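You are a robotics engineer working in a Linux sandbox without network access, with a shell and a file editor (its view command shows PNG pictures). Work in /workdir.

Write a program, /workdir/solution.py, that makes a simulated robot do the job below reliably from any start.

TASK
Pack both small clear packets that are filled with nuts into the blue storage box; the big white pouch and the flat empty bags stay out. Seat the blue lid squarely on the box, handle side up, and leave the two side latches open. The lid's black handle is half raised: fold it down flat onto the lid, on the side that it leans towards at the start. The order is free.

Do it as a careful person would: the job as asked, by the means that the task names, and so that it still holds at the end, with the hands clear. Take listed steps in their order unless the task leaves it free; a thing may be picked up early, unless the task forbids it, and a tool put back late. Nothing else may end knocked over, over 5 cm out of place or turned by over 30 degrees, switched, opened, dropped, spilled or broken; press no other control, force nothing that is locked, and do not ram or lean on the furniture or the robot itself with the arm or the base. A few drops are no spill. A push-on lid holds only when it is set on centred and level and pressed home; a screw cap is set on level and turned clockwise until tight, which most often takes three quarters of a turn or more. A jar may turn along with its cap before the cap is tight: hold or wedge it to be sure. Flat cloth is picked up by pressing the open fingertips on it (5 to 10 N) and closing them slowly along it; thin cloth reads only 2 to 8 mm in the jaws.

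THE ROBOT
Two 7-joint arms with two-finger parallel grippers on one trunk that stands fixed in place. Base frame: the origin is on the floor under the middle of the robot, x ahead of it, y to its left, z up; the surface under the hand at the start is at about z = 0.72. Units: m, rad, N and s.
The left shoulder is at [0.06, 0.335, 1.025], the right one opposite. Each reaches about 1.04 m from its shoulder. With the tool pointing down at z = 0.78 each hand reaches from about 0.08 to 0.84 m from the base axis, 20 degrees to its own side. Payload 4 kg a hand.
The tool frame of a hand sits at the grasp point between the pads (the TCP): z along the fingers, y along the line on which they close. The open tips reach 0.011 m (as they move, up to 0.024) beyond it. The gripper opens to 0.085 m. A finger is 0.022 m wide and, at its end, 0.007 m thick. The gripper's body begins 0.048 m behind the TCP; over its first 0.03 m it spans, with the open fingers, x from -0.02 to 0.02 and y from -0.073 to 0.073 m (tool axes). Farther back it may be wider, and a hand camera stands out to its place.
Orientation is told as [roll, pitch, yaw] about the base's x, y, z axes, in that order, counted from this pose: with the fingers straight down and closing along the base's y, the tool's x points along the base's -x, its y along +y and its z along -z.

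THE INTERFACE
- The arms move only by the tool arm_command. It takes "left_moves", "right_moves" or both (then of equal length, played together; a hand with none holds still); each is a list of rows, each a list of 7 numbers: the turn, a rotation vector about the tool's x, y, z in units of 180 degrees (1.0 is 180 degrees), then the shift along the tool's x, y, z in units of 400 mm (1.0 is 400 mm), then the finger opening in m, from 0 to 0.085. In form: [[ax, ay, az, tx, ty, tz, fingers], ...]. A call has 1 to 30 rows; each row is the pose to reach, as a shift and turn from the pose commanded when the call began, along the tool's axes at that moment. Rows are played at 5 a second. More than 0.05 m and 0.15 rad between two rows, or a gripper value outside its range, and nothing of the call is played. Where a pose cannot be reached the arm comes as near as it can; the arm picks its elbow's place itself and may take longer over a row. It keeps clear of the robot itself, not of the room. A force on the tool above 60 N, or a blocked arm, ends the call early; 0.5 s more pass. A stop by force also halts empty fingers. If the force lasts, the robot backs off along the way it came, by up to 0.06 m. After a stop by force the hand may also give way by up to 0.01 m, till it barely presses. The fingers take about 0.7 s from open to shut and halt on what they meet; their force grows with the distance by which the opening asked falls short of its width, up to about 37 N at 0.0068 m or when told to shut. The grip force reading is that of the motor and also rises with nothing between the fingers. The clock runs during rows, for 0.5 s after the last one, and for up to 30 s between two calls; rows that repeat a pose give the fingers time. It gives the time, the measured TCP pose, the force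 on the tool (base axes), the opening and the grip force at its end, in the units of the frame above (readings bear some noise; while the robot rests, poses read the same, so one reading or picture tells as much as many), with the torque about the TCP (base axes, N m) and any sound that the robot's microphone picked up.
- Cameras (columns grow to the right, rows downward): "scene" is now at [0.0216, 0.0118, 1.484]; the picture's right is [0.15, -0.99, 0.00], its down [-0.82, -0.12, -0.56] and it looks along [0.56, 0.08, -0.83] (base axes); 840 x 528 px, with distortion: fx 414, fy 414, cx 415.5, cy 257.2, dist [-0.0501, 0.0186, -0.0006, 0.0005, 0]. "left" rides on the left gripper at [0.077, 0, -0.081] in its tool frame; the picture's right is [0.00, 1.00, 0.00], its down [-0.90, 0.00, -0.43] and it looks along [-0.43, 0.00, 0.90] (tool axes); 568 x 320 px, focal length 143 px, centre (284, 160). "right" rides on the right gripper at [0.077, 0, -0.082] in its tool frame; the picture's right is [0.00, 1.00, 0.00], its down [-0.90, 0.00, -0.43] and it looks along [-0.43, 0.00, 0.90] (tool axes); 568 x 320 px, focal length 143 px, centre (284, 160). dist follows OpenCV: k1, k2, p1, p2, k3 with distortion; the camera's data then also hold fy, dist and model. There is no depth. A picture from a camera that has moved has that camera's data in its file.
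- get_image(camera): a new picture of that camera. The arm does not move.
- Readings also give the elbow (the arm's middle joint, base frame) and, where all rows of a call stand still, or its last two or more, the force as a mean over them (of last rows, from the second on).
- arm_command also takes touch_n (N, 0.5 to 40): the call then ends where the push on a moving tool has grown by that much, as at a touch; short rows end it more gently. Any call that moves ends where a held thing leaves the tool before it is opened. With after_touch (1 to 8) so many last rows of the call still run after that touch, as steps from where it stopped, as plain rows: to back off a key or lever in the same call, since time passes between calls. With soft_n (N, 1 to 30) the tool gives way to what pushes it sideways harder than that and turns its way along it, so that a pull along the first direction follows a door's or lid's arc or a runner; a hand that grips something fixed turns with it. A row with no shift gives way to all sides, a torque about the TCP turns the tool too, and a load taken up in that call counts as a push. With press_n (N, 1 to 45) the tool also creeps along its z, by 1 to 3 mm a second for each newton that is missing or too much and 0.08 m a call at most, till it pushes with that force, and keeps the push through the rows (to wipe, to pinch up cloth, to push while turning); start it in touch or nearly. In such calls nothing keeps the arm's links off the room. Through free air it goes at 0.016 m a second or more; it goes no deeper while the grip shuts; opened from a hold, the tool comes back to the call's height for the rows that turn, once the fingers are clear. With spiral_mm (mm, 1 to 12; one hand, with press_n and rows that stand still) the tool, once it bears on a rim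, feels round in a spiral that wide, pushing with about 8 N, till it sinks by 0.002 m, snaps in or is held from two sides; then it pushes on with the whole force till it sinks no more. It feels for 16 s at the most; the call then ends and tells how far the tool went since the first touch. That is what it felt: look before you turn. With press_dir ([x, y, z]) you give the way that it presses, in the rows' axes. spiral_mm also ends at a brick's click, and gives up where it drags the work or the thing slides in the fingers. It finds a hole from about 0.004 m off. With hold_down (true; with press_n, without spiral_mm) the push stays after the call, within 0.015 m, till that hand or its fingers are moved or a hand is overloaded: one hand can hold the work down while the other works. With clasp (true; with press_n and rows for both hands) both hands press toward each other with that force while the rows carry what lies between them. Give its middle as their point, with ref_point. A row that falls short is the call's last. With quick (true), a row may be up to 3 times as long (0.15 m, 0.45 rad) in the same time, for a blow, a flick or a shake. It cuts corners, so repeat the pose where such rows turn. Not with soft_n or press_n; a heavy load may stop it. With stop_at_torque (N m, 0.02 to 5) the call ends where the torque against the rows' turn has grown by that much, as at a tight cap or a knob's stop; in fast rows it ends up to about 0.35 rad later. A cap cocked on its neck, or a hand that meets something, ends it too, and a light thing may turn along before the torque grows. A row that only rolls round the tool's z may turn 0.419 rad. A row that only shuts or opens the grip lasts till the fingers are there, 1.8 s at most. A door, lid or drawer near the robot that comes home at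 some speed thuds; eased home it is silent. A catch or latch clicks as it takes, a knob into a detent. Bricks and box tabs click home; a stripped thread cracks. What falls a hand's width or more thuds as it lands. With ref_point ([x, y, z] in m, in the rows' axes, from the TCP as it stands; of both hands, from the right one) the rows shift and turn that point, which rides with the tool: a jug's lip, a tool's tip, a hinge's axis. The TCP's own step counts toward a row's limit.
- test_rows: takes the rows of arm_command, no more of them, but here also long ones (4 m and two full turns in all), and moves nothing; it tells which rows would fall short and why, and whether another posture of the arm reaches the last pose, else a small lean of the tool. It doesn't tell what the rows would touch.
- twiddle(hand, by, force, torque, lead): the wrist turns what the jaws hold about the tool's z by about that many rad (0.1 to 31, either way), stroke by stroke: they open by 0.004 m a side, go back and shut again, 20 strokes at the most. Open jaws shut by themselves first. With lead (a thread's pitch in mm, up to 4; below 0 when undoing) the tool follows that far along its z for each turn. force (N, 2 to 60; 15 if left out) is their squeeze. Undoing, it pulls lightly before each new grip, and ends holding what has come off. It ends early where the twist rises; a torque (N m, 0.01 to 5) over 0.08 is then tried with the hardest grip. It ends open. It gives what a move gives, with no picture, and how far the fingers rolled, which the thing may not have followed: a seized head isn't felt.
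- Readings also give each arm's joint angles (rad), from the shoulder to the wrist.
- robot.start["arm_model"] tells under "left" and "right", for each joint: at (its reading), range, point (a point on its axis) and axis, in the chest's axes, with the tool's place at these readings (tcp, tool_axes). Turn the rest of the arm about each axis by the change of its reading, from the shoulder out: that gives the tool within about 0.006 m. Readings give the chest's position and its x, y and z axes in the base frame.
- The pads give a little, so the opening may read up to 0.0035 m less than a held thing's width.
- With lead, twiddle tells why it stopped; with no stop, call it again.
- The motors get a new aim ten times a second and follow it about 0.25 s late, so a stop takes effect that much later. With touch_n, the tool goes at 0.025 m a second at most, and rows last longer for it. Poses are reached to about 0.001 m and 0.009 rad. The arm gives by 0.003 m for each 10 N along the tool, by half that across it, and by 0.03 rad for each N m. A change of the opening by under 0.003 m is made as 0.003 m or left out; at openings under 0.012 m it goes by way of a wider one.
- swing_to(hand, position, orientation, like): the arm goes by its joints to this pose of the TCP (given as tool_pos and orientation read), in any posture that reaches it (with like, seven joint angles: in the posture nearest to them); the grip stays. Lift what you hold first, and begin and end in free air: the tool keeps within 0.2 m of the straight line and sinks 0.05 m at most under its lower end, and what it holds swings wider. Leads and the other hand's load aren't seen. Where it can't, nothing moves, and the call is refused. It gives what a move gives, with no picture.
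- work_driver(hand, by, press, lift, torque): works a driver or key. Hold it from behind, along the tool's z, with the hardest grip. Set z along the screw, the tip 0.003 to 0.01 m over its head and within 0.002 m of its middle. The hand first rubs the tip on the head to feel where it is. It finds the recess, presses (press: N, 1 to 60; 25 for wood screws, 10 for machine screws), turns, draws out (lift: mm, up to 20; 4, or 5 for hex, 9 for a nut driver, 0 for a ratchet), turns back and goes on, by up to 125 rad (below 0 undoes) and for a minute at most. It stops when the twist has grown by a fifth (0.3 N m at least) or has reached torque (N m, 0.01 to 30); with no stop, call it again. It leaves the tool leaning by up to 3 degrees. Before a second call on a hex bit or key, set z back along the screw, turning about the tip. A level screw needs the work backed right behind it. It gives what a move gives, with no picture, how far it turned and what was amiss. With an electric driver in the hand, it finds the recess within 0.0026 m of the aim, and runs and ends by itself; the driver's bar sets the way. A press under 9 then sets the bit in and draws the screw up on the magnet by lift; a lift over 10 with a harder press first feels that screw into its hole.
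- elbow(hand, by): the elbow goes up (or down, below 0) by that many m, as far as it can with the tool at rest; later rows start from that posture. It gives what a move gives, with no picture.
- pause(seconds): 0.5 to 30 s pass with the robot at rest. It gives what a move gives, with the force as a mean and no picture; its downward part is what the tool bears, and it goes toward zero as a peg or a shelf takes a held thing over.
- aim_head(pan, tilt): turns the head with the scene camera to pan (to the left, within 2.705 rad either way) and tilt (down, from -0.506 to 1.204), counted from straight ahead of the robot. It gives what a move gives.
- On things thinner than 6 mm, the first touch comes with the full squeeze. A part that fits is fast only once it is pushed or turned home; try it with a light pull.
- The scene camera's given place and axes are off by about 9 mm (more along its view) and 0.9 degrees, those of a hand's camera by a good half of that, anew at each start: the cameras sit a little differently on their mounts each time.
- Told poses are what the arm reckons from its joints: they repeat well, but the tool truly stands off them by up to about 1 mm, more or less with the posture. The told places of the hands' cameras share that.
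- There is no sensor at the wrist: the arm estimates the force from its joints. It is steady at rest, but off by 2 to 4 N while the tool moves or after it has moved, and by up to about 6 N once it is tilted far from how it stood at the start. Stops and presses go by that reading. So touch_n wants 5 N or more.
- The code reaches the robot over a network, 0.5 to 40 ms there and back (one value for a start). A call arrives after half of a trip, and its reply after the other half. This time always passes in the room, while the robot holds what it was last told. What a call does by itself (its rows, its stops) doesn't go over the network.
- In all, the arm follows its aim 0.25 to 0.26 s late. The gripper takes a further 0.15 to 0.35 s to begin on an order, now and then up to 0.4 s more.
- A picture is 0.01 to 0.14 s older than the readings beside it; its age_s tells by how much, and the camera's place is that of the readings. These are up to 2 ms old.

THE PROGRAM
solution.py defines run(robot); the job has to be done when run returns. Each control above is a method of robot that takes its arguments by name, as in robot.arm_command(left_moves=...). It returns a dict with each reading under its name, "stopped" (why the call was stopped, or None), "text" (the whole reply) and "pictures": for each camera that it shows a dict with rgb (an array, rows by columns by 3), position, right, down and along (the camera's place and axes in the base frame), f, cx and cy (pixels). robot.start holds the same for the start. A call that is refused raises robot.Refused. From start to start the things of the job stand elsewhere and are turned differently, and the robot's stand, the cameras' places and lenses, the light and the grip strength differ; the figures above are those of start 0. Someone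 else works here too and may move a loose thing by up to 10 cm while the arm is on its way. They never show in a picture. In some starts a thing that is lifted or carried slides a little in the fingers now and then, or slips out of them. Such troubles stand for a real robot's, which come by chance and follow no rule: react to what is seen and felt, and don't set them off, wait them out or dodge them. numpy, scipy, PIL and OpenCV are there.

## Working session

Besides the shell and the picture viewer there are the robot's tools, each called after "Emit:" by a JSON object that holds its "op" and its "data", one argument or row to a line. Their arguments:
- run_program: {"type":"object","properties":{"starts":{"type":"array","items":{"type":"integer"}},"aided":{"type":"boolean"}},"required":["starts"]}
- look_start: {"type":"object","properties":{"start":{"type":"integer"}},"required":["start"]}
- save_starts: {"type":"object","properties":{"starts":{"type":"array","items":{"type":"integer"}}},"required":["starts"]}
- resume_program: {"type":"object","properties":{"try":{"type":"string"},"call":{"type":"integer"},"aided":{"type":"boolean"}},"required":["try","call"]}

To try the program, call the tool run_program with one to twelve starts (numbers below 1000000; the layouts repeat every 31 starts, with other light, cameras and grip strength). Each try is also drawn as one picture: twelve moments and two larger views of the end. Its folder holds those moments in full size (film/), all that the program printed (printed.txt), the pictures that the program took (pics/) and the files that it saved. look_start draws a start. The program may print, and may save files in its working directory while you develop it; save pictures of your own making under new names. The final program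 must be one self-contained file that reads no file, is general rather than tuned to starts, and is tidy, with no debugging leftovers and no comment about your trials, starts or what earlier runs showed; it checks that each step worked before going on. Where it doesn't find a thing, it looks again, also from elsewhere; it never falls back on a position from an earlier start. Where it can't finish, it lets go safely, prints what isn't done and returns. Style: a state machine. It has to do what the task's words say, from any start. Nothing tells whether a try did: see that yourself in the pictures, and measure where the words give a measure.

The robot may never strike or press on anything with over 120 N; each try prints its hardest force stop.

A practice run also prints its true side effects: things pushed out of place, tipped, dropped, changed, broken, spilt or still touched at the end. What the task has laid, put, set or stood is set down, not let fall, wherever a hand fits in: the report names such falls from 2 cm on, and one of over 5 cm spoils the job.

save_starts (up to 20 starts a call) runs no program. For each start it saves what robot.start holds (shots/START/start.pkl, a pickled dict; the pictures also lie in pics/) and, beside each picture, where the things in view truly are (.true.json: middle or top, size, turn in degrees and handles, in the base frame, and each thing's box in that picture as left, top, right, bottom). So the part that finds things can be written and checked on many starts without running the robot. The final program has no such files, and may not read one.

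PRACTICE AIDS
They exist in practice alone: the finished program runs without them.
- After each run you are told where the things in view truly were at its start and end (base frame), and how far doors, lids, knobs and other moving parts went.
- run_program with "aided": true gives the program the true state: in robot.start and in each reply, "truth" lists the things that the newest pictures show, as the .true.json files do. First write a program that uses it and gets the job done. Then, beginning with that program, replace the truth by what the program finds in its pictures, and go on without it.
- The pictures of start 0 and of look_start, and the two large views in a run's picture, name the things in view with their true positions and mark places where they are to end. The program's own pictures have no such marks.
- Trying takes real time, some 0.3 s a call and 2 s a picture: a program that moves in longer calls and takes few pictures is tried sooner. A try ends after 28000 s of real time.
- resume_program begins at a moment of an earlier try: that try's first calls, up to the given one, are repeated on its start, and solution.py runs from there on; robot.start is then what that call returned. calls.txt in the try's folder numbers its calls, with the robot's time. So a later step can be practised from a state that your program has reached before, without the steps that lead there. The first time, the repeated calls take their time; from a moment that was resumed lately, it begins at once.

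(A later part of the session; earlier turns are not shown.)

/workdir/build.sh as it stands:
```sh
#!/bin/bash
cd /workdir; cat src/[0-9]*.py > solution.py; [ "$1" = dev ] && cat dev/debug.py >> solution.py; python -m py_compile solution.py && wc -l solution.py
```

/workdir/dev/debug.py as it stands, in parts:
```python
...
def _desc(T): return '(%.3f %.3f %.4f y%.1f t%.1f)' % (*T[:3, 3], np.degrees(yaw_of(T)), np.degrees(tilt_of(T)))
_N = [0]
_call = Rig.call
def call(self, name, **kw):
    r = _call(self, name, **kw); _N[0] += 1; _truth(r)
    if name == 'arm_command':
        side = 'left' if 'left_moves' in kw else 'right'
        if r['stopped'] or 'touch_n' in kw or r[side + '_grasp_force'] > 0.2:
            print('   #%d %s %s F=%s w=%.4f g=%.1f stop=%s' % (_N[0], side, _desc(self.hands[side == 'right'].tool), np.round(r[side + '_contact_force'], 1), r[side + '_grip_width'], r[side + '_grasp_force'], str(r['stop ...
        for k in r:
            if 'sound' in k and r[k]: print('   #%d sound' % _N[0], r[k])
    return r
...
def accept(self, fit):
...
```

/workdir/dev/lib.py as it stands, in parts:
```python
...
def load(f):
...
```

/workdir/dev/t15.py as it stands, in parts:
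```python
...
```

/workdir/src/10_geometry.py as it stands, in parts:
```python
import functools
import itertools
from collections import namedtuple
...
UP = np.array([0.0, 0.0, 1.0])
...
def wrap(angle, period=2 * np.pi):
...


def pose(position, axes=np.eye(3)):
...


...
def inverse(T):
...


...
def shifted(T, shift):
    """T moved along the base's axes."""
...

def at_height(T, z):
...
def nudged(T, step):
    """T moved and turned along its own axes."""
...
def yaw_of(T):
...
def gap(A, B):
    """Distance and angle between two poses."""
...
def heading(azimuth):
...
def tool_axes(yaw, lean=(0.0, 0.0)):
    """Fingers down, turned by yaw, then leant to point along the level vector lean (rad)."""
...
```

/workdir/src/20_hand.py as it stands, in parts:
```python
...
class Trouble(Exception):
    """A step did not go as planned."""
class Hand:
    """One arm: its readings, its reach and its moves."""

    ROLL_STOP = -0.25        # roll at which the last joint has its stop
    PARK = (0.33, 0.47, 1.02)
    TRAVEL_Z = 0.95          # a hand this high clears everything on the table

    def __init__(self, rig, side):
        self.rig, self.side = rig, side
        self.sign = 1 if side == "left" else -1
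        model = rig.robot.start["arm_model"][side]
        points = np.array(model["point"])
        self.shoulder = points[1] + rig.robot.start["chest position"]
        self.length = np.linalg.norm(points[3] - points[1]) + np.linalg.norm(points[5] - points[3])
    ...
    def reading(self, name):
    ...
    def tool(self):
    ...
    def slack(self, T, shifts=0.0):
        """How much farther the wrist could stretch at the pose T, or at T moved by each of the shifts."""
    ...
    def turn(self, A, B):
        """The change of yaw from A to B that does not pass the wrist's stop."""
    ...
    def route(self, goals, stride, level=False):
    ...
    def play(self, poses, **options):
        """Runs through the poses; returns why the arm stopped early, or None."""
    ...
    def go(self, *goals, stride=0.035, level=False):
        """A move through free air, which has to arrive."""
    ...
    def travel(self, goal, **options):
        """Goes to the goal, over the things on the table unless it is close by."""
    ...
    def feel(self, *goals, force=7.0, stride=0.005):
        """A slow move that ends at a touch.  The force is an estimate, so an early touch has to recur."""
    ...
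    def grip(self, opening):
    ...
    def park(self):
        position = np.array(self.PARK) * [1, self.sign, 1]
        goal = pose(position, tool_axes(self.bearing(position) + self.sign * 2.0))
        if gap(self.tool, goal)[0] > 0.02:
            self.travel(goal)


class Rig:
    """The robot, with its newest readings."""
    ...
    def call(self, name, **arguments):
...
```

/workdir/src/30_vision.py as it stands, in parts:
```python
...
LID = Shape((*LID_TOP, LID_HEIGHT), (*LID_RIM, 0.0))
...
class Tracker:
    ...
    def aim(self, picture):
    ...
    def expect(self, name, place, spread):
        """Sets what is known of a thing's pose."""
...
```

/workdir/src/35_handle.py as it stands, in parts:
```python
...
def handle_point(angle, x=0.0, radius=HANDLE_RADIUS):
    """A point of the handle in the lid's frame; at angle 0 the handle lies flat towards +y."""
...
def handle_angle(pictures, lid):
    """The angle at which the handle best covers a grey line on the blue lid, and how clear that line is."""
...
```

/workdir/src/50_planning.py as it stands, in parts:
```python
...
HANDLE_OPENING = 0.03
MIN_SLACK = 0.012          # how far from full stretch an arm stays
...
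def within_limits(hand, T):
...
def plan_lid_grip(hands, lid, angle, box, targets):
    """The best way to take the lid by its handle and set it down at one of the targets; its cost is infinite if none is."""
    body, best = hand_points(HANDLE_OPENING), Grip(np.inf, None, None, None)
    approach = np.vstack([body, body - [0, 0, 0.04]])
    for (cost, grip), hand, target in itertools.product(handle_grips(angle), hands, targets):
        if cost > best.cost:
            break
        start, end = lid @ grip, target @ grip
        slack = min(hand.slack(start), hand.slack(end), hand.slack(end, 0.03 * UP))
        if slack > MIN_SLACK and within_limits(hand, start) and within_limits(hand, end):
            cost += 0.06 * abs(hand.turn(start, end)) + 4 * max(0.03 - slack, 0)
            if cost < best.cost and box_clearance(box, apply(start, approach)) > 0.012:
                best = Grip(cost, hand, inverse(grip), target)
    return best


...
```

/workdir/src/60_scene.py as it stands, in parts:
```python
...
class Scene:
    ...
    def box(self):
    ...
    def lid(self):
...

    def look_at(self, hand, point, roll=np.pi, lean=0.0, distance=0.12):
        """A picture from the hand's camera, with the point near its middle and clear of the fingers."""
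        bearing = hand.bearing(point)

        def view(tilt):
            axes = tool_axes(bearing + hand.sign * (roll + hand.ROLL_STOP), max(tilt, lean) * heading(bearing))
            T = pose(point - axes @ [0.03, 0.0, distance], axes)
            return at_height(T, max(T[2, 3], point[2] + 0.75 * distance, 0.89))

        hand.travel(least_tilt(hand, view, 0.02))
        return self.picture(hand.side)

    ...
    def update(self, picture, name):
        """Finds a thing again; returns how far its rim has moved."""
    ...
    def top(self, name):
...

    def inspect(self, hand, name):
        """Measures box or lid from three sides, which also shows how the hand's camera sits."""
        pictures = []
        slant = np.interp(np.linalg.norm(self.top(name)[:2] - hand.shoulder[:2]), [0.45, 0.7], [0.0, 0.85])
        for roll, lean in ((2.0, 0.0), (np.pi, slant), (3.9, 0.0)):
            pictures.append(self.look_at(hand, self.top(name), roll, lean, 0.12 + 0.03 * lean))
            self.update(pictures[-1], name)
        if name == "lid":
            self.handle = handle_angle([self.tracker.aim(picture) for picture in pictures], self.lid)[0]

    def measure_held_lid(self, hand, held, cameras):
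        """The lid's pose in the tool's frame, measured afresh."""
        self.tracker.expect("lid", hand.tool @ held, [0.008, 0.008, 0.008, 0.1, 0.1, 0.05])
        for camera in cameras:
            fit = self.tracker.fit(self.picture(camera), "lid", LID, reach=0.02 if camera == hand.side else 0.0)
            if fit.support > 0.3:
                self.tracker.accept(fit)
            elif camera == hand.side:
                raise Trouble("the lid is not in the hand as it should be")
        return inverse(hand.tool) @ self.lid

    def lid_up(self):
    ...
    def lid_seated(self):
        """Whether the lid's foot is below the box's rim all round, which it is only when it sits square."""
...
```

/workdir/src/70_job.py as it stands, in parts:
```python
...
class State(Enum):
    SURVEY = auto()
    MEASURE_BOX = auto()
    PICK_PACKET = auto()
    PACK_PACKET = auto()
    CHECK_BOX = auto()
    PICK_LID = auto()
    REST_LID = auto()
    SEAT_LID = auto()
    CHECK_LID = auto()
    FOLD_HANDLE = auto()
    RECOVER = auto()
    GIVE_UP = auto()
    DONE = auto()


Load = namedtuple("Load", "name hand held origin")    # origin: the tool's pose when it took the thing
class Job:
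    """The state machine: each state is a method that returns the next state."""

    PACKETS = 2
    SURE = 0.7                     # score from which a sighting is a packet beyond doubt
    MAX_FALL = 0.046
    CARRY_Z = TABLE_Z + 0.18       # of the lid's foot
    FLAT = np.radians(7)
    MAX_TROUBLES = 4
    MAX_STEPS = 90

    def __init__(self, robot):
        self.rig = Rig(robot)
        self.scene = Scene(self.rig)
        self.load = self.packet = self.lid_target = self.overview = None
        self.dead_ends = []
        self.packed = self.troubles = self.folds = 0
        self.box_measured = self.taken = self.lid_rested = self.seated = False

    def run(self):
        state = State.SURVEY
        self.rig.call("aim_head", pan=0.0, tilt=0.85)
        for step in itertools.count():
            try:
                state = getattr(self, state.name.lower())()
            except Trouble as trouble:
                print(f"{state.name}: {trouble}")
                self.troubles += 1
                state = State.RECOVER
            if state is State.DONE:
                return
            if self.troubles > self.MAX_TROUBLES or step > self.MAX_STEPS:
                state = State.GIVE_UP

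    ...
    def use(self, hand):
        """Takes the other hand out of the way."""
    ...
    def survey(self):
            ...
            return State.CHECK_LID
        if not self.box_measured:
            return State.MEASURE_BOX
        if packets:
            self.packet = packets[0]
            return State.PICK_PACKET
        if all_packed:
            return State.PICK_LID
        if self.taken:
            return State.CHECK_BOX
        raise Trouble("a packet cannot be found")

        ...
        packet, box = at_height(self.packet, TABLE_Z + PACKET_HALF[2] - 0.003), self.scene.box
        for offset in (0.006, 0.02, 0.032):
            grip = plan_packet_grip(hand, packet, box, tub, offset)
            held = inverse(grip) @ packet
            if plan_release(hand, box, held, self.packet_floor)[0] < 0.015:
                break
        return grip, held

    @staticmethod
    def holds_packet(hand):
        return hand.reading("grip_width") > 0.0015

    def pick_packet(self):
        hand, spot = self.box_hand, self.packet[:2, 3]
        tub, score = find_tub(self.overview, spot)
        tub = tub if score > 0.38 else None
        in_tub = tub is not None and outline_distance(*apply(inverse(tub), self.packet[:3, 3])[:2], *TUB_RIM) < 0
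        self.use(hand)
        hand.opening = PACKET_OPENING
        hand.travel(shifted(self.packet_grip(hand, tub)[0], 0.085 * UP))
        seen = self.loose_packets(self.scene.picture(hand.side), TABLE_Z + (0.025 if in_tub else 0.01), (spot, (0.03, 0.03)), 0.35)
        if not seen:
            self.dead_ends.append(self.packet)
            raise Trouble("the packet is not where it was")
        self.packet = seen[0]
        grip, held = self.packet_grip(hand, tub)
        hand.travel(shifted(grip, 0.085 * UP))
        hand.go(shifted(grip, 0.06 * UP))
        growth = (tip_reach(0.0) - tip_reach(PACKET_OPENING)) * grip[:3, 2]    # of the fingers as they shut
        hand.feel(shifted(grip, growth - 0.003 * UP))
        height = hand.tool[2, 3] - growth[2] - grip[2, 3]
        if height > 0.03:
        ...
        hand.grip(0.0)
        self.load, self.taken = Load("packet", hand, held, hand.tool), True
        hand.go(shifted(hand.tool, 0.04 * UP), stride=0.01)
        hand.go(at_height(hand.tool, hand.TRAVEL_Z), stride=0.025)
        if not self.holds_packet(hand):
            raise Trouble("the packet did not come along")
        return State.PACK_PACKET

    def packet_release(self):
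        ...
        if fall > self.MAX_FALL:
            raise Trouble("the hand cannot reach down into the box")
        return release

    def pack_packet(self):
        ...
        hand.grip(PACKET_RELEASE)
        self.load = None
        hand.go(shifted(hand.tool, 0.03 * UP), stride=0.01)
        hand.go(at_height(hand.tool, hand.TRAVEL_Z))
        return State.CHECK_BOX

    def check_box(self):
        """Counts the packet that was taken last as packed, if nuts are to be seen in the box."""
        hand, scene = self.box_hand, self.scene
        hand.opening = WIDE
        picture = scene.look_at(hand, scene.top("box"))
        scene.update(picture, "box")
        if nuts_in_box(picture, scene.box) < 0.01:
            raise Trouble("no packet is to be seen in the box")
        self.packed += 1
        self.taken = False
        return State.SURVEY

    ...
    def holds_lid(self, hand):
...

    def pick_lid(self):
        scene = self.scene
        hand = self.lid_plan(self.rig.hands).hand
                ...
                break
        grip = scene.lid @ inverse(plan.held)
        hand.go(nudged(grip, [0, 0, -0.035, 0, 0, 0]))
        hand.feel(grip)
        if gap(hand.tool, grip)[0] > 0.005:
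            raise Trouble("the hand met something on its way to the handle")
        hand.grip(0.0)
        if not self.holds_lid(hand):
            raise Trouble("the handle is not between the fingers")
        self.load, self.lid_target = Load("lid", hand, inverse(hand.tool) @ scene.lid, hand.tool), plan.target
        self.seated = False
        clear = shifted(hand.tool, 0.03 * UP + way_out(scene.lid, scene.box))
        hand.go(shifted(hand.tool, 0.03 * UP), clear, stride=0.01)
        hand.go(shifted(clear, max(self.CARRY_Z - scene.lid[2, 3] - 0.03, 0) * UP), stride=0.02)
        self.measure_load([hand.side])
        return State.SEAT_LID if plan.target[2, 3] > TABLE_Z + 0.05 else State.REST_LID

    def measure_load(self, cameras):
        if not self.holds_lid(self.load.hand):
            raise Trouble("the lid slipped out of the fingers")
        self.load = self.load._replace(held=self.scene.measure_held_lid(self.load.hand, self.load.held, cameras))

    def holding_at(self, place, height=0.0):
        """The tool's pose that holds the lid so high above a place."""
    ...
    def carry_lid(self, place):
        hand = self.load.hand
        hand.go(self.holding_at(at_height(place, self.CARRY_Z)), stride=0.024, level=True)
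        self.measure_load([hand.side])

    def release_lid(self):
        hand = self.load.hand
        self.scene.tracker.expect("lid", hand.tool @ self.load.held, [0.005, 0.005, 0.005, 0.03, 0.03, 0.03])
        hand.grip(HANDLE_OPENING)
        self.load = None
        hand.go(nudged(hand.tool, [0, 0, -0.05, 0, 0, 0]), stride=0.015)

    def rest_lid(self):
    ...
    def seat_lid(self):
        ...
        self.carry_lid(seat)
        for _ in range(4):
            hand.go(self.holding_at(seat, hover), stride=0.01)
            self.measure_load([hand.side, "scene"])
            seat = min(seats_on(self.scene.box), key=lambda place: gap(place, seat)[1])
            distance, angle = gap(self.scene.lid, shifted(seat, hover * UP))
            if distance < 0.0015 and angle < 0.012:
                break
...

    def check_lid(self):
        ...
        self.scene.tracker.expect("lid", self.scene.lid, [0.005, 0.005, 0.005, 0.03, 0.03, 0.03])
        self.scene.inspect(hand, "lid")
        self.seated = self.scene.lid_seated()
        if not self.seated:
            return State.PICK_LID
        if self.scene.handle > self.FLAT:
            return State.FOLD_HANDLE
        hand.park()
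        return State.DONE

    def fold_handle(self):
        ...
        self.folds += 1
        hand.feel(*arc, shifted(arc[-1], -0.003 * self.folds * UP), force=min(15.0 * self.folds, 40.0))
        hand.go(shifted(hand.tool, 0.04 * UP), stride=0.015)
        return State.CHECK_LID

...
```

View /tmp/m.png

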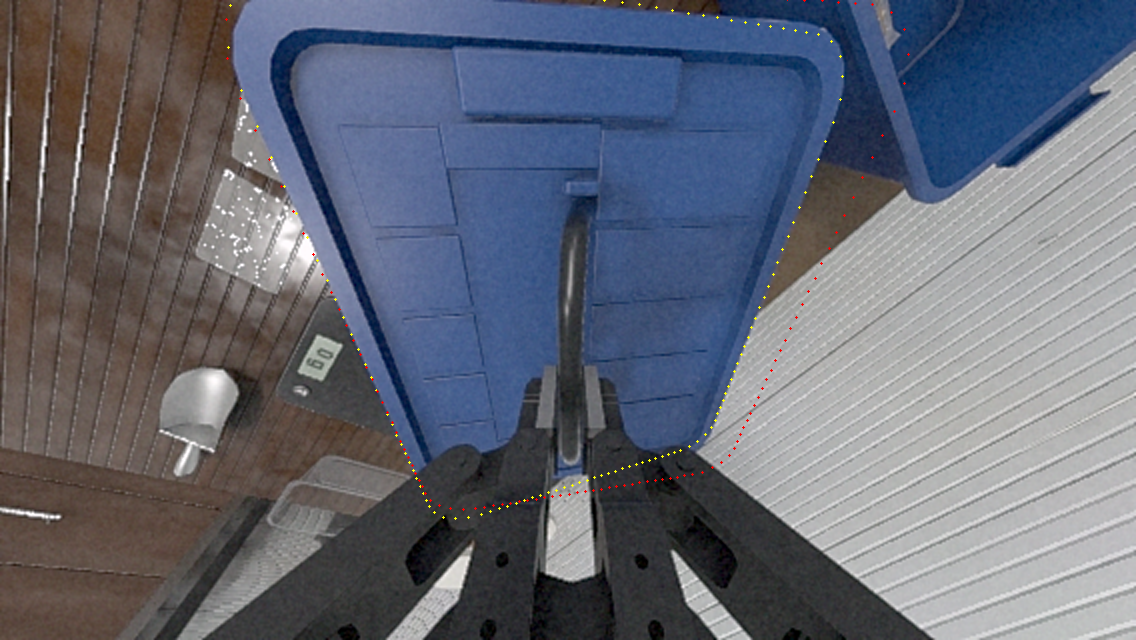

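```bash
cd /workdir; cp -r src /tmp/src_v16; python - <<'EOF'
def edit(p, *pairs):
    s=open(p).read()
    for a,b in pairs:
        assert s.count(a)==1, (p, a, s.count(a))
        s=s.replace(a,b)
    open(p,'w').write(s)

edit('src/10_geometry.py', ('import functools\n', 'import copy\nimport functools\n'))

edit('src/20_hand.py',
('''    PARK = (0.33, 0.47, 1.02)
''','''    PARK = (0.38, 0.58, 1.01)
    POSTURE = (-0.65, 0.3, 0.0, 1.65, 0.0, 1.2, 1.1)    # of the parked arm, with room for every joint
'''),
('''        position = np.array(self.PARK) * [1, self.sign, 1]
        goal = pose(position, tool_axes(self.bearing(position) + self.sign * 2.0))
        if gap(self.tool, goal)[0] > 0.02:
            self.travel(goal)
''','''        """Takes the hand out of the way, and unwinds the arm if its posture has drifted."""
        position = np.array(self.PARK) * [1, self.sign, 1]
        yaw = wrap(self.bearing(position) + self.sign * 2.0)
        if np.linalg.norm(self.tool[:3, 3] - position) > 0.02:
            lifted = at_height(self.tool, max(self.tool[2, 3], self.TRAVEL_Z))
            self.play(self.route([lifted, pose(position, tool_axes(yaw))], 0.035))
        if np.abs(np.subtract(self.reading("joint angles"), self.POSTURE)).max() > 1.0 and self.tool[2, 3] > self.TRAVEL_Z:
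            self.rig.call("swing_to", hand=self.side, position=position.tolist(), orientation=[0.0, 0.0, yaw],
                          like=list(self.POSTURE))
        if np.linalg.norm(self.tool[:3, 3] - position) > 0.05:
            raise Trouble(f"the {self.side} hand cannot get out of the way")
'''))

edit('src/50_planning.py',
('''        slack = min(hand.slack(start), hand.slack(end), hand.slack(end, 0.03 * UP))
        if slack > MIN_SLACK and within_limits(hand, start) and within_limits(hand, end):
            cost += 0.06 * abs(hand.turn(start, end)) + 4 * max(0.03 - slack, 0)
''','''        slack = hand.slack(end, 0.03 * UP)    # some of it is used up if the lid turns in the fingers
        if slack > MIN_SLACK and within_limits(hand, start) and within_limits(hand, end):
            cost += 0.06 * abs(hand.turn(start, end)) + 4 * max(0.03 - hand.slack(start), 0) + 6 * max(0.05 - slack, 0)
'''))

edit('src/60_scene.py',
('''    def look_at(self, hand, point, roll=np.pi, lean=0.0, distance=0.12):
        """A picture from the hand's camera, with the point near its middle and clear of the fingers."""
        bearing = hand.bearing(point)

        def view(tilt):
            axes = tool_axes(bearing + hand.sign * (roll + hand.ROLL_STOP), max(tilt, lean) * heading(bearing))
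''','''    def look_at(self, hand, point, roll=np.pi, distance=0.12):
        """A picture from the hand's camera, with the point near its middle and clear of the fingers."""
        bearing = hand.bearing(point)

        def view(tilt):
            axes = tool_axes(bearing + hand.sign * (roll + hand.ROLL_STOP), tilt * heading(bearing))
'''),
('''    def inspect(self, hand, name):
        """Measures box or lid from three sides, which also shows how the hand's camera sits."""
        pictures = []
        slant = np.interp(np.linalg.norm(self.top(name)[:2] - hand.shoulder[:2]), [0.45, 0.7], [0.0, 0.85])
        for roll, lean in ((2.0, 0.0), (np.pi, slant), (3.9, 0.0)):
            pictures.append(self.look_at(hand, self.top(name), roll, lean, 0.12 + 0.03 * lean))
            self.update(pictures[-1], name)
        if name == "lid":
            self.handle = handle_angle([self.tracker.aim(picture) for picture in pictures], self.lid)[0]

    def measure_held_lid(self, hand, held, cameras):
        """The lid's pose in the tool's frame, measured afresh."""
        self.tracker.expect("lid", hand.tool @ held, [0.008, 0.008, 0.008, 0.1, 0.1, 0.05])
        for camera in cameras:
            fit = self.tracker.fit(self.picture(camera), "lid", LID, reach=0.02 if camera == hand.side else 0.0)
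            if fit.support > 0.3:
                self.tracker.accept(fit)
            elif camera == hand.side:
                raise Trouble("the lid is not in the hand as it should be")
        return inverse(hand.tool) @ self.lid
''','''    def inspect(self, hand, name, aslant=False):
        """Measures box or lid from two sides, which also shows how the hand's camera sits.
        With aslant, a third view across the handle shows how high its bar stands."""
        views = [(np.zeros(3), 2.0), (np.zeros(3), 3.9)]
        if aslant:
            across = self.lid[:3, 1] * np.sign(self.lid[:3, 1] @ (hand.shoulder - self.lid[:3, 3]))
            roll = hand.roll(pose(self.top(name) + 0.14 * across, tool_axes(yaw_of(self.lid))))
            views.append((0.14 * across, np.pi + wrap(roll - np.pi, np.pi)))
        pictures = []
        for shift, roll in sorted(views, key=lambda view: view[1]):
            pictures.append(self.look_at(hand, self.top(name) + shift, roll))
            self.update(pictures[-1], name)
        if name == "lid":
            self.handle = handle_angle([self.tracker.aim(picture) for picture in pictures], self.lid)[0]

    def measure_held_lid(self, hand, held):
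        """The lid's pose in the tool's frame.  Each camera sees only part of it, so either may take the lead."""
        pictures, trials = [self.picture(hand.side), self.picture("scene")], []
        for order in (pictures, pictures[::-1]):
            tracker, support = copy.deepcopy(self.tracker), 0.0
            tracker.expect("lid", hand.tool @ held, [0.008, 0.008, 0.008, 0.1, 0.1, 0.05])
            for picture in order:
                fit = tracker.fit(picture, "lid", LID, reach=0.006 if support else 0.02)
                if fit.support > 0.25:
                    tracker.accept(fit)
                    support += fit.support
            trials.append((support, tracker))
        support, tracker = max(trials, key=lambda trial: trial[0])
        if support < 0.45:
            raise Trouble("the lid is not in the hand as it should be")
        self.tracker = tracker
        return inverse(hand.tool) @ self.lid
'''))

edit('src/70_job.py',
('''    FOLD_HANDLE = auto()
''','''    LEAN_HANDLE = auto()
    FOLD_HANDLE = auto()
'''),
('''    FLAT = np.radians(7)
    MAX_TROUBLES = 4
''','''    FLAT, LEANING, STEEP = np.radians([8, 50, 66])    # angles of the handle
    MAX_FOLDS = 5
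    MAX_TROUBLES = 12
    MAX_REPEATS = 4                # of one trouble, with no other in between
'''),
('''        self.dead_ends = []
        self.packed = self.troubles = self.folds = 0
        self.box_measured = self.taken = self.lid_rested = self.seated = False
''','''        self.dead_ends, self.troubles = [], []
        self.carried = self.packed = self.folds = 0
        self.box_measured = self.lid_rested = self.seated = False
'''),
('''                self.troubles += 1
''','''                self.troubles.append(str(trouble))
'''),
('''            if self.troubles > self.MAX_TROUBLES or step > self.MAX_STEPS:
''','''            stuck = self.troubles[-1:] and self.troubles[-self.MAX_REPEATS:] == self.troubles[-1:] * self.MAX_REPEATS
            if stuck or len(self.troubles) > self.MAX_TROUBLES or step > self.MAX_STEPS:
'''),
('''        if self.taken:
            return State.CHECK_BOX
''','''        if self.carried > self.packed:    # a packet that is nowhere outside may have slipped into the box
            return State.CHECK_BOX
'''),
('''        self.load, self.taken = Load("packet", hand, held, hand.tool), True
''','''        self.load = Load("packet", hand, held, hand.tool)
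'''),
('''            raise Trouble("the packet did not come along")
''','''            raise Trouble("the packet did not come along")
        self.carried += 1
'''),
('''        """Counts the packet that was taken last as packed, if nuts are to be seen in the box."""
''','''        """Counts a packet as packed, if the box has stayed in its place and nuts are to be seen in it."""
'''),
('''        scene.update(picture, "box")
        if nuts_in_box''','''        if scene.update(picture, "box") > 0.02:
            raise Trouble("the box has moved")
        if nuts_in_box'''),
('''        self.taken = False
''',''),
('''    def pick_lid(self):
''','''    def grip_handle(self, hand, grip):
        hand.go(nudged(grip, [0, 0, -0.035, 0, 0, 0]))
        hand.feel(grip)
        if gap(hand.tool, grip)[0] > 0.005:
            raise Trouble("the hand met something on its way to the handle")
        hand.grip(0.0)
        if not self.holds_lid(hand):
            raise Trouble("the handle is not between the fingers")
        self.load = Load("lid", hand, inverse(hand.tool) @ self.scene.lid, hand.tool)

    def pick_lid(self):
'''),
('''        grip = scene.lid @ inverse(plan.held)
        hand.go(nudged(grip, [0, 0, -0.035, 0, 0, 0]))
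        hand.feel(grip)
        if gap(hand.tool, grip)[0] > 0.005:
            raise Trouble("the hand met something on its way to the handle")
        hand.grip(0.0)
        if not self.holds_lid(hand):
            raise Trouble("the handle is not between the fingers")
        self.load, self.lid_target = Load("lid", hand, inverse(hand.tool) @ scene.lid, hand.tool), plan.target
        self.seated = False
''','''        self.grip_handle(hand, scene.lid @ inverse(plan.held))
        self.lid_target, self.seated = plan.target, False
'''),
('''        self.measure_load([hand.side])
        return State.SEAT_LID''','''        self.measure_load()
        return State.SEAT_LID'''),
('''    def measure_load(self, cameras):
''','''    def measure_load(self):
'''),
('''self.load.held, cameras))''','''self.load.held))'''),
('''level=True)
        self.measure_load([hand.side])
''','''level=True)
        self.measure_load()
'''),
('''        for _ in range(4):
            hand.go(self.holding_at(seat, hover), stride=0.01)
            self.measure_load([hand.side, "scene"])
''','''        for _ in range(4):
            if hand.slack(self.holding_at(seat, hover)) < 0.006:
                raise Trouble("the lid has turned too far in the fingers")
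            hand.go(self.holding_at(seat, hover), stride=0.01)
            self.measure_load()
'''),
('''        self.measure_load([hand.side])
        if not self.scene.lid_seated():''','''        self.measure_load()
        if not self.scene.lid_seated():'''),
('''        self.scene.inspect(hand, "lid")
        self.seated = self.scene.lid_seated()
        if not self.seated:
            return State.PICK_LID
        if self.scene.handle > self.FLAT:
            return State.FOLD_HANDLE
        hand.park()
        return State.DONE
''','''        self.scene.inspect(hand, "lid", aslant=self.folds > 0)
        self.seated = self.scene.lid_seated()
        if not self.seated:
            return State.PICK_LID
        if self.scene.handle > self.STEEP:
            return State.LEAN_HANDLE
        if self.scene.handle > self.FLAT * max(self.folds, 1):
            return State.FOLD_HANDLE if self.folds < self.MAX_FOLDS else State.GIVE_UP
        hand.park()
        return State.DONE

    def lean_handle(self):
        """A handle too steep to be pressed down is gripped and led back to the side it came from."""
        scene = self.scene
        arc = [scene.lid @ pose(handle_point(angle) - handle_point(self.LEANING))
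               for angle in np.linspace(scene.handle, self.LEANING, 6)]
        cost, hand, held, _ = plan_lid_grip(self.rig.hands, arc[0], self.LEANING, scene.box, arc[-1:])
        if np.isinf(cost):
            raise Trouble("the lid's handle is out of reach")
        grips = [place @ inverse(held) for place in arc]
        self.use(hand)
        hand.opening = HANDLE_OPENING
        hand.travel(nudged(grips[0], [0, 0, -0.06, 0, 0, 0]))
        self.grip_handle(hand, grips[0])
        self.load = None
        hand.feel(*grips[1:], force=20.0)
        self.open_from_handle(hand)
        return State.CHECK_LID
'''),
('''        hand.grip(HANDLE_OPENING)
        self.load = None
        hand.go(nudged(hand.tool, [0, 0, -0.05, 0, 0, 0]), stride=0.015)
''','''        self.load = None
        self.open_from_handle(hand)
'''),
('''    def release_lid(self):
''','''    @staticmethod
    def open_from_handle(hand):
        hand.grip(HANDLE_OPENING)
        hand.go(nudged(hand.tool, [0, 0, -0.05, 0, 0, 0]), stride=0.015)

    def release_lid(self):
'''),
('''        hand.feel(*arc, shifted(arc[-1], -0.003 * self.folds * UP), force=min(15.0 * self.folds, 40.0))
''','''        firmness = min(self.folds, 3)
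        hand.feel(*arc, shifted(arc[-1], -0.003 * firmness * UP), force=13.0 * firmness)
'''))
EOF
python dev/t15.py 2>&1 | tail -35 | cut -c1-200
```

```text
0 right rest c0.54 tilt  0 zy  0.00 along 0.000 slack 0.053 0.242 turn -2.3 0.2s | right rest c0.54 tilt  0 zy  0.00 along 0.000 slack 0.051 0.243 turn -2.3 0.2s
1 right rest c0.77 tilt 30 zy -0.49 along 0.000 slack 0.028 0.411 turn  0.2 0.1s | right rest c0.76 tilt 30 zy -0.47 along 0.000 slack 0.026 0.423 turn  0.2 0.1s
2 right rest c0.55 tilt  5 zy -0.02 along -0.000 slack 0.027 0.263 turn -1.3 0.1s | right rest c0.56 tilt  5 zy -0.02 along -0.000 slack 0.027 0.261 turn -1.3 0.1s
3 right rest c0.88 tilt 25 zy  0.00 along 0.001 slack 0.035 0.350 turn  1.4 0.1s | right rest c0.84 tilt 25 zy  0.00 along 0.001 slack 0.035 0.348 turn  1.4 0.1s
4 right rest c0.65 tilt 10 zy -0.13 along -0.000 slack 0.023 0.321 turn  0.9 0.2s | right rest c0.65 tilt 10 zy -0.13 along -0.000 slack 0.021 0.319 turn  0.9 0.2s
5 right rest c1.16 tilt 50 zy  0.13 along 0.002 slack 0.022 0.398 turn  0.1 0.2s | right rest c1.15 tilt 50 zy  0.13 along 0.002 slack 0.023 0.400 turn  0.1 0.2s
6 right rest c0.88 tilt 15 zy  0.09 along 0.000 slack 0.012 0.288 turn  2.0 0.1s | right rest c0.83 tilt 15 zy  0.09 along 0.000 slack 0.013 0.286 turn  2.0 0.1s
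7 right rest c0.66 tilt 30 zy -0.09 along -0.001 slack 0.017 0.171 turn -1.0 0.1s | right rest c0.66 tilt 30 zy -0.09 along -0.001 slack 0.016 0.170 turn -1.0 0.1s
8 right rest c0.23 tilt  5 zy  0.00 along -0.000 slack 0.029 0.250 turn -1.8 0.1s | right rest c0.23 tilt  5 zy  0.00 along -0.000 slack 0.030 0.249 turn -1.8 0.1s
9 right rest c0.61 tilt  0 zy  0.00 along 0.000 slack 0.050 0.233 turn -1.3 0.1s | right rest c0.61 tilt  0 zy  0.00 along 0.000 slack 0.048 0.235 turn -1.3 0.1s
10 right rest c1.03 tilt 45 zy  0.12 along -0.001 slack 0.012 0.080 turn -1.9 0.2s | right rest c1.02 tilt 45 zy  0.12 along -0.001 slack 0.012 0.079 turn -1.9 0.2s
11 right rest c0.50 tilt 20 zy -0.32 along 0.000 slack 0.030 0.369 turn  0.1 0.1s | right rest c0.51 tilt 20 zy -0.32 along 0.000 slack 0.028 0.367 turn  0.1 0.1s
12 right seat c0.54 tilt 25 zy -0.32 along 0.001 slack 0.093 0.059 turn  1.1 0.0s | right seat c0.54 tilt 25 zy -0.32 along 0.001 slack 0.092 0.057 turn  1.1 0.0s
13  left rest c0.96 tilt 50 zy -0.13 along -0.002 slack 0.020 0.412 turn -0.9 0.1s | right rest c0.87 tilt 35 zy -0.50 along -0.001 slack 0.025 0.290 turn -0.9 0.1s
14 right rest c0.45 tilt 20 zy -0.06 along -0.001 slack 0.025 0.206 turn -1.4 0.1s | right rest c0.45 tilt 20 zy -0.06 along -0.001 slack 0.024 0.204 turn -1.4 0.1s
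15 right rest c0.80 tilt 35 zy  0.10 along 0.001 slack 0.028 0.401 turn  0.4 0.1s | right rest c0.80 tilt 35 zy  0.10 along 0.001 slack 0.029 0.403 turn  0.4 0.1s
16 right rest c0.84 tilt 25 zy -0.37 along 0.000 slack 0.014 0.187 turn -1.5 0.1s | right rest c0.84 tilt 25 zy -0.37 along 0.000 slack 0.012 0.189 turn -1.5 0.1s
17 right rest c0.82 tilt 25 zy -0.40 along -0.000 slack 0.032 0.409 turn  0.6 0.1s | right rest c0.82 tilt 25 zy -0.40 along -0.000 slack 0.030 0.407 turn  0.6 0.1s
18 right seat c0.58 tilt 25 zy -0.32 along 0.001 slack 0.097 0.059 turn  1.7 0.0s | right seat c0.58 tilt 25 zy -0.32 along 0.001 slack 0.098 0.057 turn  1.7 0.0s
19 right rest c0.49 tilt 20 zy -0.12 along -0.001 slack 0.017 0.220 turn -1.3 0.1s | right rest c0.49 tilt 20 zy -0.12 along -0.001 slack 0.016 0.219 turn -1.3 0.1s
20 right rest c0.70 tilt 20 zy -0.26 along -0.000 slack 0.013 0.372 turn  1.0 0.1s | right rest c0.70 tilt 20 zy -0.30 along -0.000 slack 0.014 0.363 turn  1.0 0.1s
21 right rest c0.69 tilt  5 zy  0.08 along -0.000 slack 0.021 0.246 turn  1.7 0.1s | right rest c0.69 tilt  5 zy  0.08 along -0.000 slack 0.023 0.246 turn  1.7 0.1s
22 right rest c0.89 tilt 30 zy  0.00 along 0.001 slack 0.015 0.294 turn -0.5 0.1s | right rest c0.89 tilt 30 zy  0.00 along 0.001 slack 0.015 0.296 turn -0.5 0.2s
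23 right rest c0.61 tilt  5 zy -0.08 along 0.000 slack 0.029 0.224 turn -1.8 0.1s | right rest c0.61 tilt  5 zy -0.08 along 0.000 slack 0.027 0.225 turn -1.8 0.1s
24  left seat c0.58 tilt 30 zy  0.38 along 0.001 slack 0.032 0.122 turn  0.1 0.0s |  left seat c0.57 tilt 30 zy  0.32 along 0.001 slack 0.026 0.107 turn  0.1 0.0s
25  left seat c0.43 tilt 25 zy -0.14 along -0.001 slack 0.028 0.095 turn -0.1 0.0s |  left seat c0.44 tilt 25 zy -0.14 along -0.001 slack 0.026 0.093 turn -0.1 0.0s
26 right rest c0.75 tilt 20 zy  0.26 along -0.000 slack 0.019 0.164 turn -2.6 0.1s | right rest c0.74 tilt 20 zy  0.26 along -0.000 slack 0.021 0.163 turn -2.6 0.1s
27 right rest c1.41 tilt 45 zy  0.45 along -0.002 slack 0.027 0.207 turn  2.4 0.2s | right rest c1.20 tilt 45 zy  0.35 along 0.001 slack 0.013 0.242 turn  2.4 0.2s
28 right rest c0.58 tilt  0 zy  0.00 along 0.000 slack 0.019 0.271 turn  1.0 0.1s | right rest c0.58 tilt  0 zy  0.00 along 0.000 slack 0.016 0.269 turn  1.0 0.1s
29 right rest c0.59 tilt 20 zy  0.34 along 0.000 slack 0.025 0.189 turn  1.6 0.3s | right rest c0.55 tilt 20 zy  0.32 along 0.000 slack 0.060 0.213 turn  1.6 0.2s
30 right rest c0.57 tilt 25 zy  0.00 along 0.001 slack 0.016 0.349 turn  1.2 0.1s | right seat c0.60 tilt 30 zy -0.25 along 0.001 slack 0.036 0.063 turn  1.2 0.0s
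```

```bash
cd /workdir; cat > dev/ed.py <<'EOF'
def edit(p, *pairs):
    s=open(p).read()
    for a,b in pairs:
        assert s.count(a)==1, (p, a, s.count(a))
        s=s.replace(a,b)
    open(p,'w').write(s)
EOF
python - <<'EOF'
import sys; sys.path.insert(0,'dev')
from ed import edit
edit('src/70_job.py',
('''    MAX_REPEATS = 4                # of one trouble, with no other in between
''',''),
('''        self.dead_ends, self.troubles = [], []
        self.carried = self.packed = self.folds = 0
''','''        self.dead_ends = []
        self.carried = self.packed = self.folds = self.troubles = 0
'''),
('''                self.troubles.append(str(trouble))
''','''                self.troubles += 1
'''),
('''            stuck = self.troubles[-1:] and self.troubles[-self.MAX_REPEATS:] == self.troubles[-1:] * self.MAX_REPEATS
            if stuck or len(self.troubles) > self.MAX_TROUBLES or step > self.MAX_STEPS:
''','''            if self.troubles > self.MAX_TROUBLES or step > self.MAX_STEPS:
'''),
('''self.FLAT * max(self.folds, 1):''','''self.FLAT * (2 if self.folds > 1 else 1):'''),
('''        self.load = None
        hand.feel(*grips[1:], force=20.0)
        self.open_from_handle(hand)
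''','''        hand.feel(*grips[1:], force=20.0)
        self.load = self.load._replace(held=inverse(hand.tool) @ scene.lid)
        self.release_lid()
'''),
('''    @staticmethod
    def open_from_handle(hand):
        hand.grip(HANDLE_OPENING)
        hand.go(nudged(hand.tool, [0, 0, -0.05, 0, 0, 0]), stride=0.015)

''',''),
('''        self.load = None
        self.open_from_handle(hand)
''','''        hand.grip(HANDLE_OPENING)
        self.load = None
        hand.go(nudged(hand.tool, [0, 0, -0.05, 0, 0, 0]), stride=0.015)
'''))
edit('dev/debug.py',
('''        for k in r:
''','''        j = np.array(r[side + '_joint angles']); lim = np.array([3.054, 2.199, 3.054, 2.53, 3.054, 2.042, 3.054])
        if (lim - np.abs(j)).min() < 0.15 or j[5] < 0.15 or j[1] < 0 or 'out of reach' in r['text']:
            print('   #%d JOINTS %s' % (_N[0], side), np.round(j, 2), 'elbow', np.round(r[side + '_elbow'], 2), _desc(self.hands[side == 'right'].tool), [l[60:170] for l in r['text'].splitlines() if 'out of reach' in l])
        for k in r:
'''),
('''    return r
Rig.call = call''','''    if name == 'swing_to': print('SWING #%d' % _N[0], kw['hand'], np.round(before, 2), '->', np.round(r[kw['hand'] + '_joint angles'], 2), r['stopped'])
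    return r
Rig.call = call'''),
('''    r = _call(self, name, **kw); _N''','''    before = self.last.get(kw.get('hand', '') + '_joint angles')
    r = _call(self, name, **kw); _N'''))
EOF
./build.sh dev
```

```text
1420 solution.py
```

Emit:
{"op": "run_program", "data": {
  "starts": [32,35,39,44,6],
  "aided": true
}}

```text
start 32: the program ran to its end; ended at 259 s after 126 calls; force stops 0; side effects: none; picture: runs/019_start32/film.png
truly, at the start (base frame, m): nut packet middle [0.601, 0.139, 0.75], turned -90.0 degrees; storage box middle [0.81, 0.096, 0.78], turned 98.0 degrees; nut packet middle [0.381, -0.014, 0.73], turned 172.0 degrees; storage box lid middle [0.934, -0.209, 0.73], turned 84.0 degrees; storage box handle middle [0.918, -0.207, 0.759], turned to 54.8 degrees (shut 0.0, open 180.0); clear tub middle [0.601, 0.139, 0.747], turned -90.0 degrees; small zip bag middle [0.53, -0.258, 0.722]; small zip bag middle [0.532, -0.368, 0.722]; small zip bag middle [0.535, -0.148, 0.722]; torn zip bag middle [0.625, -0.258, 0.722]; small zip bag middle [0.522, 0.334, 0.722]; spoon middle [0.646, 0.32, 0.769], turned 94.0 degrees; bowl middle [0.644, 0.353, 0.756], turned -90.0 degrees; kitchen scale tare button middle [0.624, -0.515, 0.739], slid to -0.0 (shut 0.0, open 0.002); right box latch middle [0.792, 0.228, 0.82], turned to 80.0 degrees (shut 0.0, open 80.0)
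truly, at the end (base frame, m): storage box middle [0.81, 0.096, 0.78], turned 98.0 degrees; storage box lid middle [0.813, 0.097, 0.843], turned 98.0 degrees; storage box handle middle [0.785, 0.093, 0.849], turned to -0.0 degrees (shut 0.0, open 180.0); flour scoop middle [0.55, -0.63, 0.736], turned -86.0 degrees; kitchen scale tare button middle [0.624, -0.515, 0.739], slid to -0.0 (shut 0.0, open 0.002); small zip bag middle [0.532, -0.368, 0.722]; small zip bag middle [0.522, 0.334, 0.722]; nut pouch middle [0.688, 0.532, 0.736]; bowl middle [0.644, 0.353, 0.756], turned -90.0 degrees; spoon middle [0.646, 0.32, 0.769], turned 94.0 degrees; kitchen scale middle [0.71, -0.46, 0.729], turned -90.0 degrees
truly, parts that move: storage box handle turns from 0 (shut) to 180 (open) degrees: 54.8 at the start, -0 to 63 on the way, -0 at the end; kitchen scale tare button slides from 0 (shut) to 2 (open) mm: -0 at the start, -0 to -0 on the way, -0 at the end; right box latch turns from 0 (shut) to 80 (open) degrees: 80 at the start, 80 to 80 on the way, 80 at the end; left box latch turns from 0 (shut) to 80 (open) degrees: 80 at the start, 80 to 80 on the way, 80 at the end
PICK_LID: the hand met something on its way to the handle
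calls 126 cpu 19

start 35: the program ran to its end; ended at 233 s after 114 calls; force stops 0; side effects: none; picture: runs/019_start35/film.png
truly, at the start (base frame, m): nut packet middle [0.65, 0.139, 0.75], turned -90.0 degrees; storage box middle [0.87, 0.103, 0.78], turned -180.0 degrees; nut packet middle [0.309, -0.066, 0.73], turned 151.0 degrees; storage box lid middle [0.83, -0.2, 0.731], turned 130.0 degrees; storage box handle middle [0.818, -0.21, 0.76], turned to 54.7 degrees (shut 0.0, open 180.0); small zip bag middle [0.58, -0.258, 0.722]; small zip bag middle [0.585, -0.148, 0.722]; right box latch middle [0.736, 0.103, 0.82], turned to 80.0 degrees (shut 0.0, open 80.0); clear tub middle [0.65, 0.139, 0.747], turned -90.0 degrees; small zip bag middle [0.582, -0.368, 0.722]
truly, at the end (base frame, m): storage box middle [0.87, 0.103, 0.78], turned -180.0 degrees; storage box lid middle [0.87, 0.103, 0.843], turned -180.0 degrees; storage box handle middle [0.87, 0.076, 0.849], turned to -0.0 degrees (shut 0.0, open 180.0); flour scoop middle [0.6, -0.63, 0.736], turned -86.0 degrees; kitchen scale tare button middle [0.674, -0.515, 0.739], slid to -0.0 (shut 0.0, open 0.002); small zip bag middle [0.582, -0.368, 0.722]; small zip bag middle [0.572, 0.334, 0.722]
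truly, parts that move: storage box handle turns from 0 (shut) to 180 (open) degrees: 54.7 at the start, -0 to 54.7 on the way, -0 at the end; right box latch turns from 0 (shut) to 80 (open) degrees: 80 at the start, 80 to 80 on the way, 80 at the end; kitchen scale tare button slides from 0 (shut) to 2 (open) mm: -0 at the start, -0 to -0 on the way, -0 at the end; left box latch turns from 0 (shut) to 80 (open) degrees: 80 at the start, 80 to 80 on the way, 80 at the end

calls 114 cpu 18

start 39: the program ran to its end; ended at 239 s after 115 calls; force stops 0; side effects: none; picture: runs/019_start39/film.png
truly, at the start (base frame, m): nut packet middle [0.601, 0.139, 0.75], turned -90.0 degrees; storage box middle [0.751, 0.139, 0.78], turned -90.0 degrees; nut packet middle [0.3, -0.09, 0.73], turned -2.0 degrees; storage box lid middle [0.772, -0.189, 0.732], turned -165.0 degrees; storage box handle middle [0.776, -0.204, 0.76], turned to 54.9 degrees (shut 0.0, open 180.0); clear tub middle [0.601, 0.139, 0.747], turned -90.0 degrees; right box latch middle [0.751, 0.005, 0.82], turned to 80.0 degrees (shut 0.0, open 80.0); small zip bag middle [0.522, 0.334, 0.722]; left box latch middle [0.751, 0.272, 0.82], turned to 80.0 degrees (shut 0.0, open 80.0)
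truly, at the end (base frame, m): storage box middle [0.751, 0.139, 0.78], turned -90.0 degrees; storage box lid middle [0.751, 0.138, 0.843], turned 90.0 degrees; storage box handle middle [0.724, 0.138, 0.849], turned to -0.0 degrees (shut 0.0, open 180.0); flour scoop middle [0.55, -0.63, 0.736], turned -86.0 degrees; kitchen scale tare button middle [0.624, -0.515, 0.739], slid to -0.0 (shut 0.0, open 0.002); small zip bag middle [0.532, -0.368, 0.722]; small zip bag middle [0.522, 0.334, 0.722]; nut pouch middle [0.688, 0.532, 0.736]; bowl middle [0.644, 0.353, 0.756], turned -90.0 degrees; spoon middle [0.646, 0.32, 0.769], turned 94.0 degrees
truly, parts that move: storage box handle turns from 0 (shut) to 180 (open) degrees: 54.9 at the start, -0 to 54.9 on the way, -0 at the end; right box latch turns from 0 (shut) to 80 (open) degrees: 80 at the start, 80 to 80 on the way, 80 at the end; left box latch turns from 0 (shut) to 80 (open) degrees: 80 at the start, 80 to 80 on the way, 80 at the end; kitchen scale tare button slides from 0 (shut) to 2 (open) mm: -0 at the start, -0 to -0 on the way, -0 at the end
SWING #4 right [ 1.65 -0.44  2.02  1.69  0.42  1.28  0.74] -> [-0.64  0.27  0.03  1.66 -0.01  1.21  1.15] None
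calls 115 cpu 16

start 44: the program ran to its end; ended at 264 s after 126 calls; force stops 0; side effects: none; picture: runs/019_start44/film.png
truly, at the start (base frame, m): nut packet middle [0.601, 0.239, 0.75], turned -90.0 degrees; storage box middle [0.751, 0.239, 0.78], turned -90.0 degrees; nut packet middle [0.475, 0.142, 0.73], turned 6.0 degrees; storage box lid middle [0.929, -0.07, 0.73], turned 140.0 degrees; storage box handle middle [0.919, -0.082, 0.759], turned to 54.8 degrees (shut 0.0, open 180.0); clear tub middle [0.601, 0.239, 0.747], turned -90.0 degrees; small zip bag middle [0.53, -0.158, 0.722]; small zip bag middle [0.535, -0.048, 0.722]; small zip bag middle [0.522, 0.434, 0.722]; left box latch middle [0.751, 0.372, 0.82], turned to 80.0 degrees (shut 0.0, open 80.0); spoon middle [0.646, 0.42, 0.769], turned 94.0 degrees; small zip bag middle [0.532, -0.268, 0.722]; bowl middle [0.644, 0.453, 0.756], turned -90.0 degrees; torn zip bag middle [0.625, -0.158, 0.722]; right box latch middle [0.751, 0.105, 0.82], turned to 80.0 degrees (shut 0.0, open 80.0)
truly, at the end (base frame, m): storage box middle [0.751, 0.239, 0.78], turned -90.0 degrees; storage box lid middle [0.752, 0.238, 0.843], turned 90.0 degrees; storage box handle middle [0.725, 0.238, 0.849], turned to -0.0 degrees (shut 0.0, open 180.0); flour scoop middle [0.55, -0.53, 0.736], turned -86.0 degrees; small zip bag middle [0.522, 0.434, 0.722]; bowl middle [0.644, 0.453, 0.756], turned -90.0 degrees; spoon middle [0.646, 0.42, 0.769], turned 94.0 degrees; kitchen scale tare button middle [0.624, -0.415, 0.739], slid to -0.0 (shut 0.0, open 0.002); nut pouch middle [0.688, 0.632, 0.736]; small zip bag middle [0.532, -0.268, 0.722]
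truly, parts that move: storage box handle turns from 0 (shut) to 180 (open) degrees: 54.8 at the start, -0 to 57 on the way, -0 at the end; left box latch turns from 0 (shut) to 80 (open) degrees: 80 at the start, 80 to 80 on the way, 80 at the end; right box latch turns from 0 (shut) to 80 (open) degrees: 80 at the start, 80 to 80 on the way, 80 at the end; kitchen scale tare button slides from 0 (shut) to 2 (open) mm: -0 at the start, -0 to -0 on the way, -0 at the end
PICK_LID: the handle is not between the fingers
SWING #86 left [-1.49  0.64 -1.38  1.63  0.63  1.41  0.53] -> [-0.71  0.27 -0.06  1.66  0.02  1.22  1.14] None
calls 126 cpu 23

start 6: the program ran to its end; ended at 233 s after 112 calls; force stops 0; side effects: none; picture: runs/019_start6/film.png
truly, at the start (base frame, m): nut packet middle [0.6, 0.139, 0.75], turned -90.0 degrees; storage box middle [0.897, 0.107, 0.78], turned -84.0 degrees; nut packet middle [0.297, 0.194, 0.73], turned -128.0 degrees; storage box lid middle [0.835, -0.193, 0.73], turned -19.0 degrees; storage box handle middle [0.84, -0.178, 0.759], turned to 54.8 degrees (shut 0.0, open 180.0); clear tub middle [0.6, 0.139, 0.747], turned -90.0 degrees; small zip bag middle [0.522, 0.334, 0.722]; small zip bag middle [0.53, -0.258, 0.722]; small zip bag middle [0.535, -0.148, 0.722]
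truly, at the end (base frame, m): storage box middle [0.898, 0.107, 0.78], turned -84.0 degrees; storage box lid middle [0.901, 0.108, 0.843], turned 96.0 degrees; storage box handle middle [0.873, 0.105, 0.849], turned to -0.0 degrees (shut 0.0, open 180.0); flour scoop middle [0.55, -0.63, 0.736], turned -86.0 degrees; kitchen scale tare button middle [0.624, -0.515, 0.739], slid to -0.0 (shut 0.0, open 0.002); small zip bag middle [0.532, -0.368, 0.722]; small zip bag middle [0.522, 0.334, 0.722]; nut pouch middle [0.688, 0.532, 0.736]; bowl middle [0.644, 0.353, 0.756], turned -90.0 degrees; spoon middle [0.645, 0.321, 0.769], turned 94.0 degrees; kitchen scale middle [0.71, -0.46, 0.729], turned -90.0 degrees
truly, parts that move: storage box handle turns from 0 (shut) to 180 (open) degrees: 54.8 at the start, -0 to 61.4 on the way, -0 at the end; kitchen scale tare button slides from 0 (shut) to 2 (open) mm: -0 at the start, -0 to -0 on the way, -0 at the end; left box latch turns from 0 (shut) to 80 (open) degrees: 80 at the start, 80 to 80 on the way, 80 at the end; right box latch turns from 0 (shut) to 80 (open) degrees: 80 at the start, 80 to 80 on the way, 80 at the end

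calls 112 cpu 19
```

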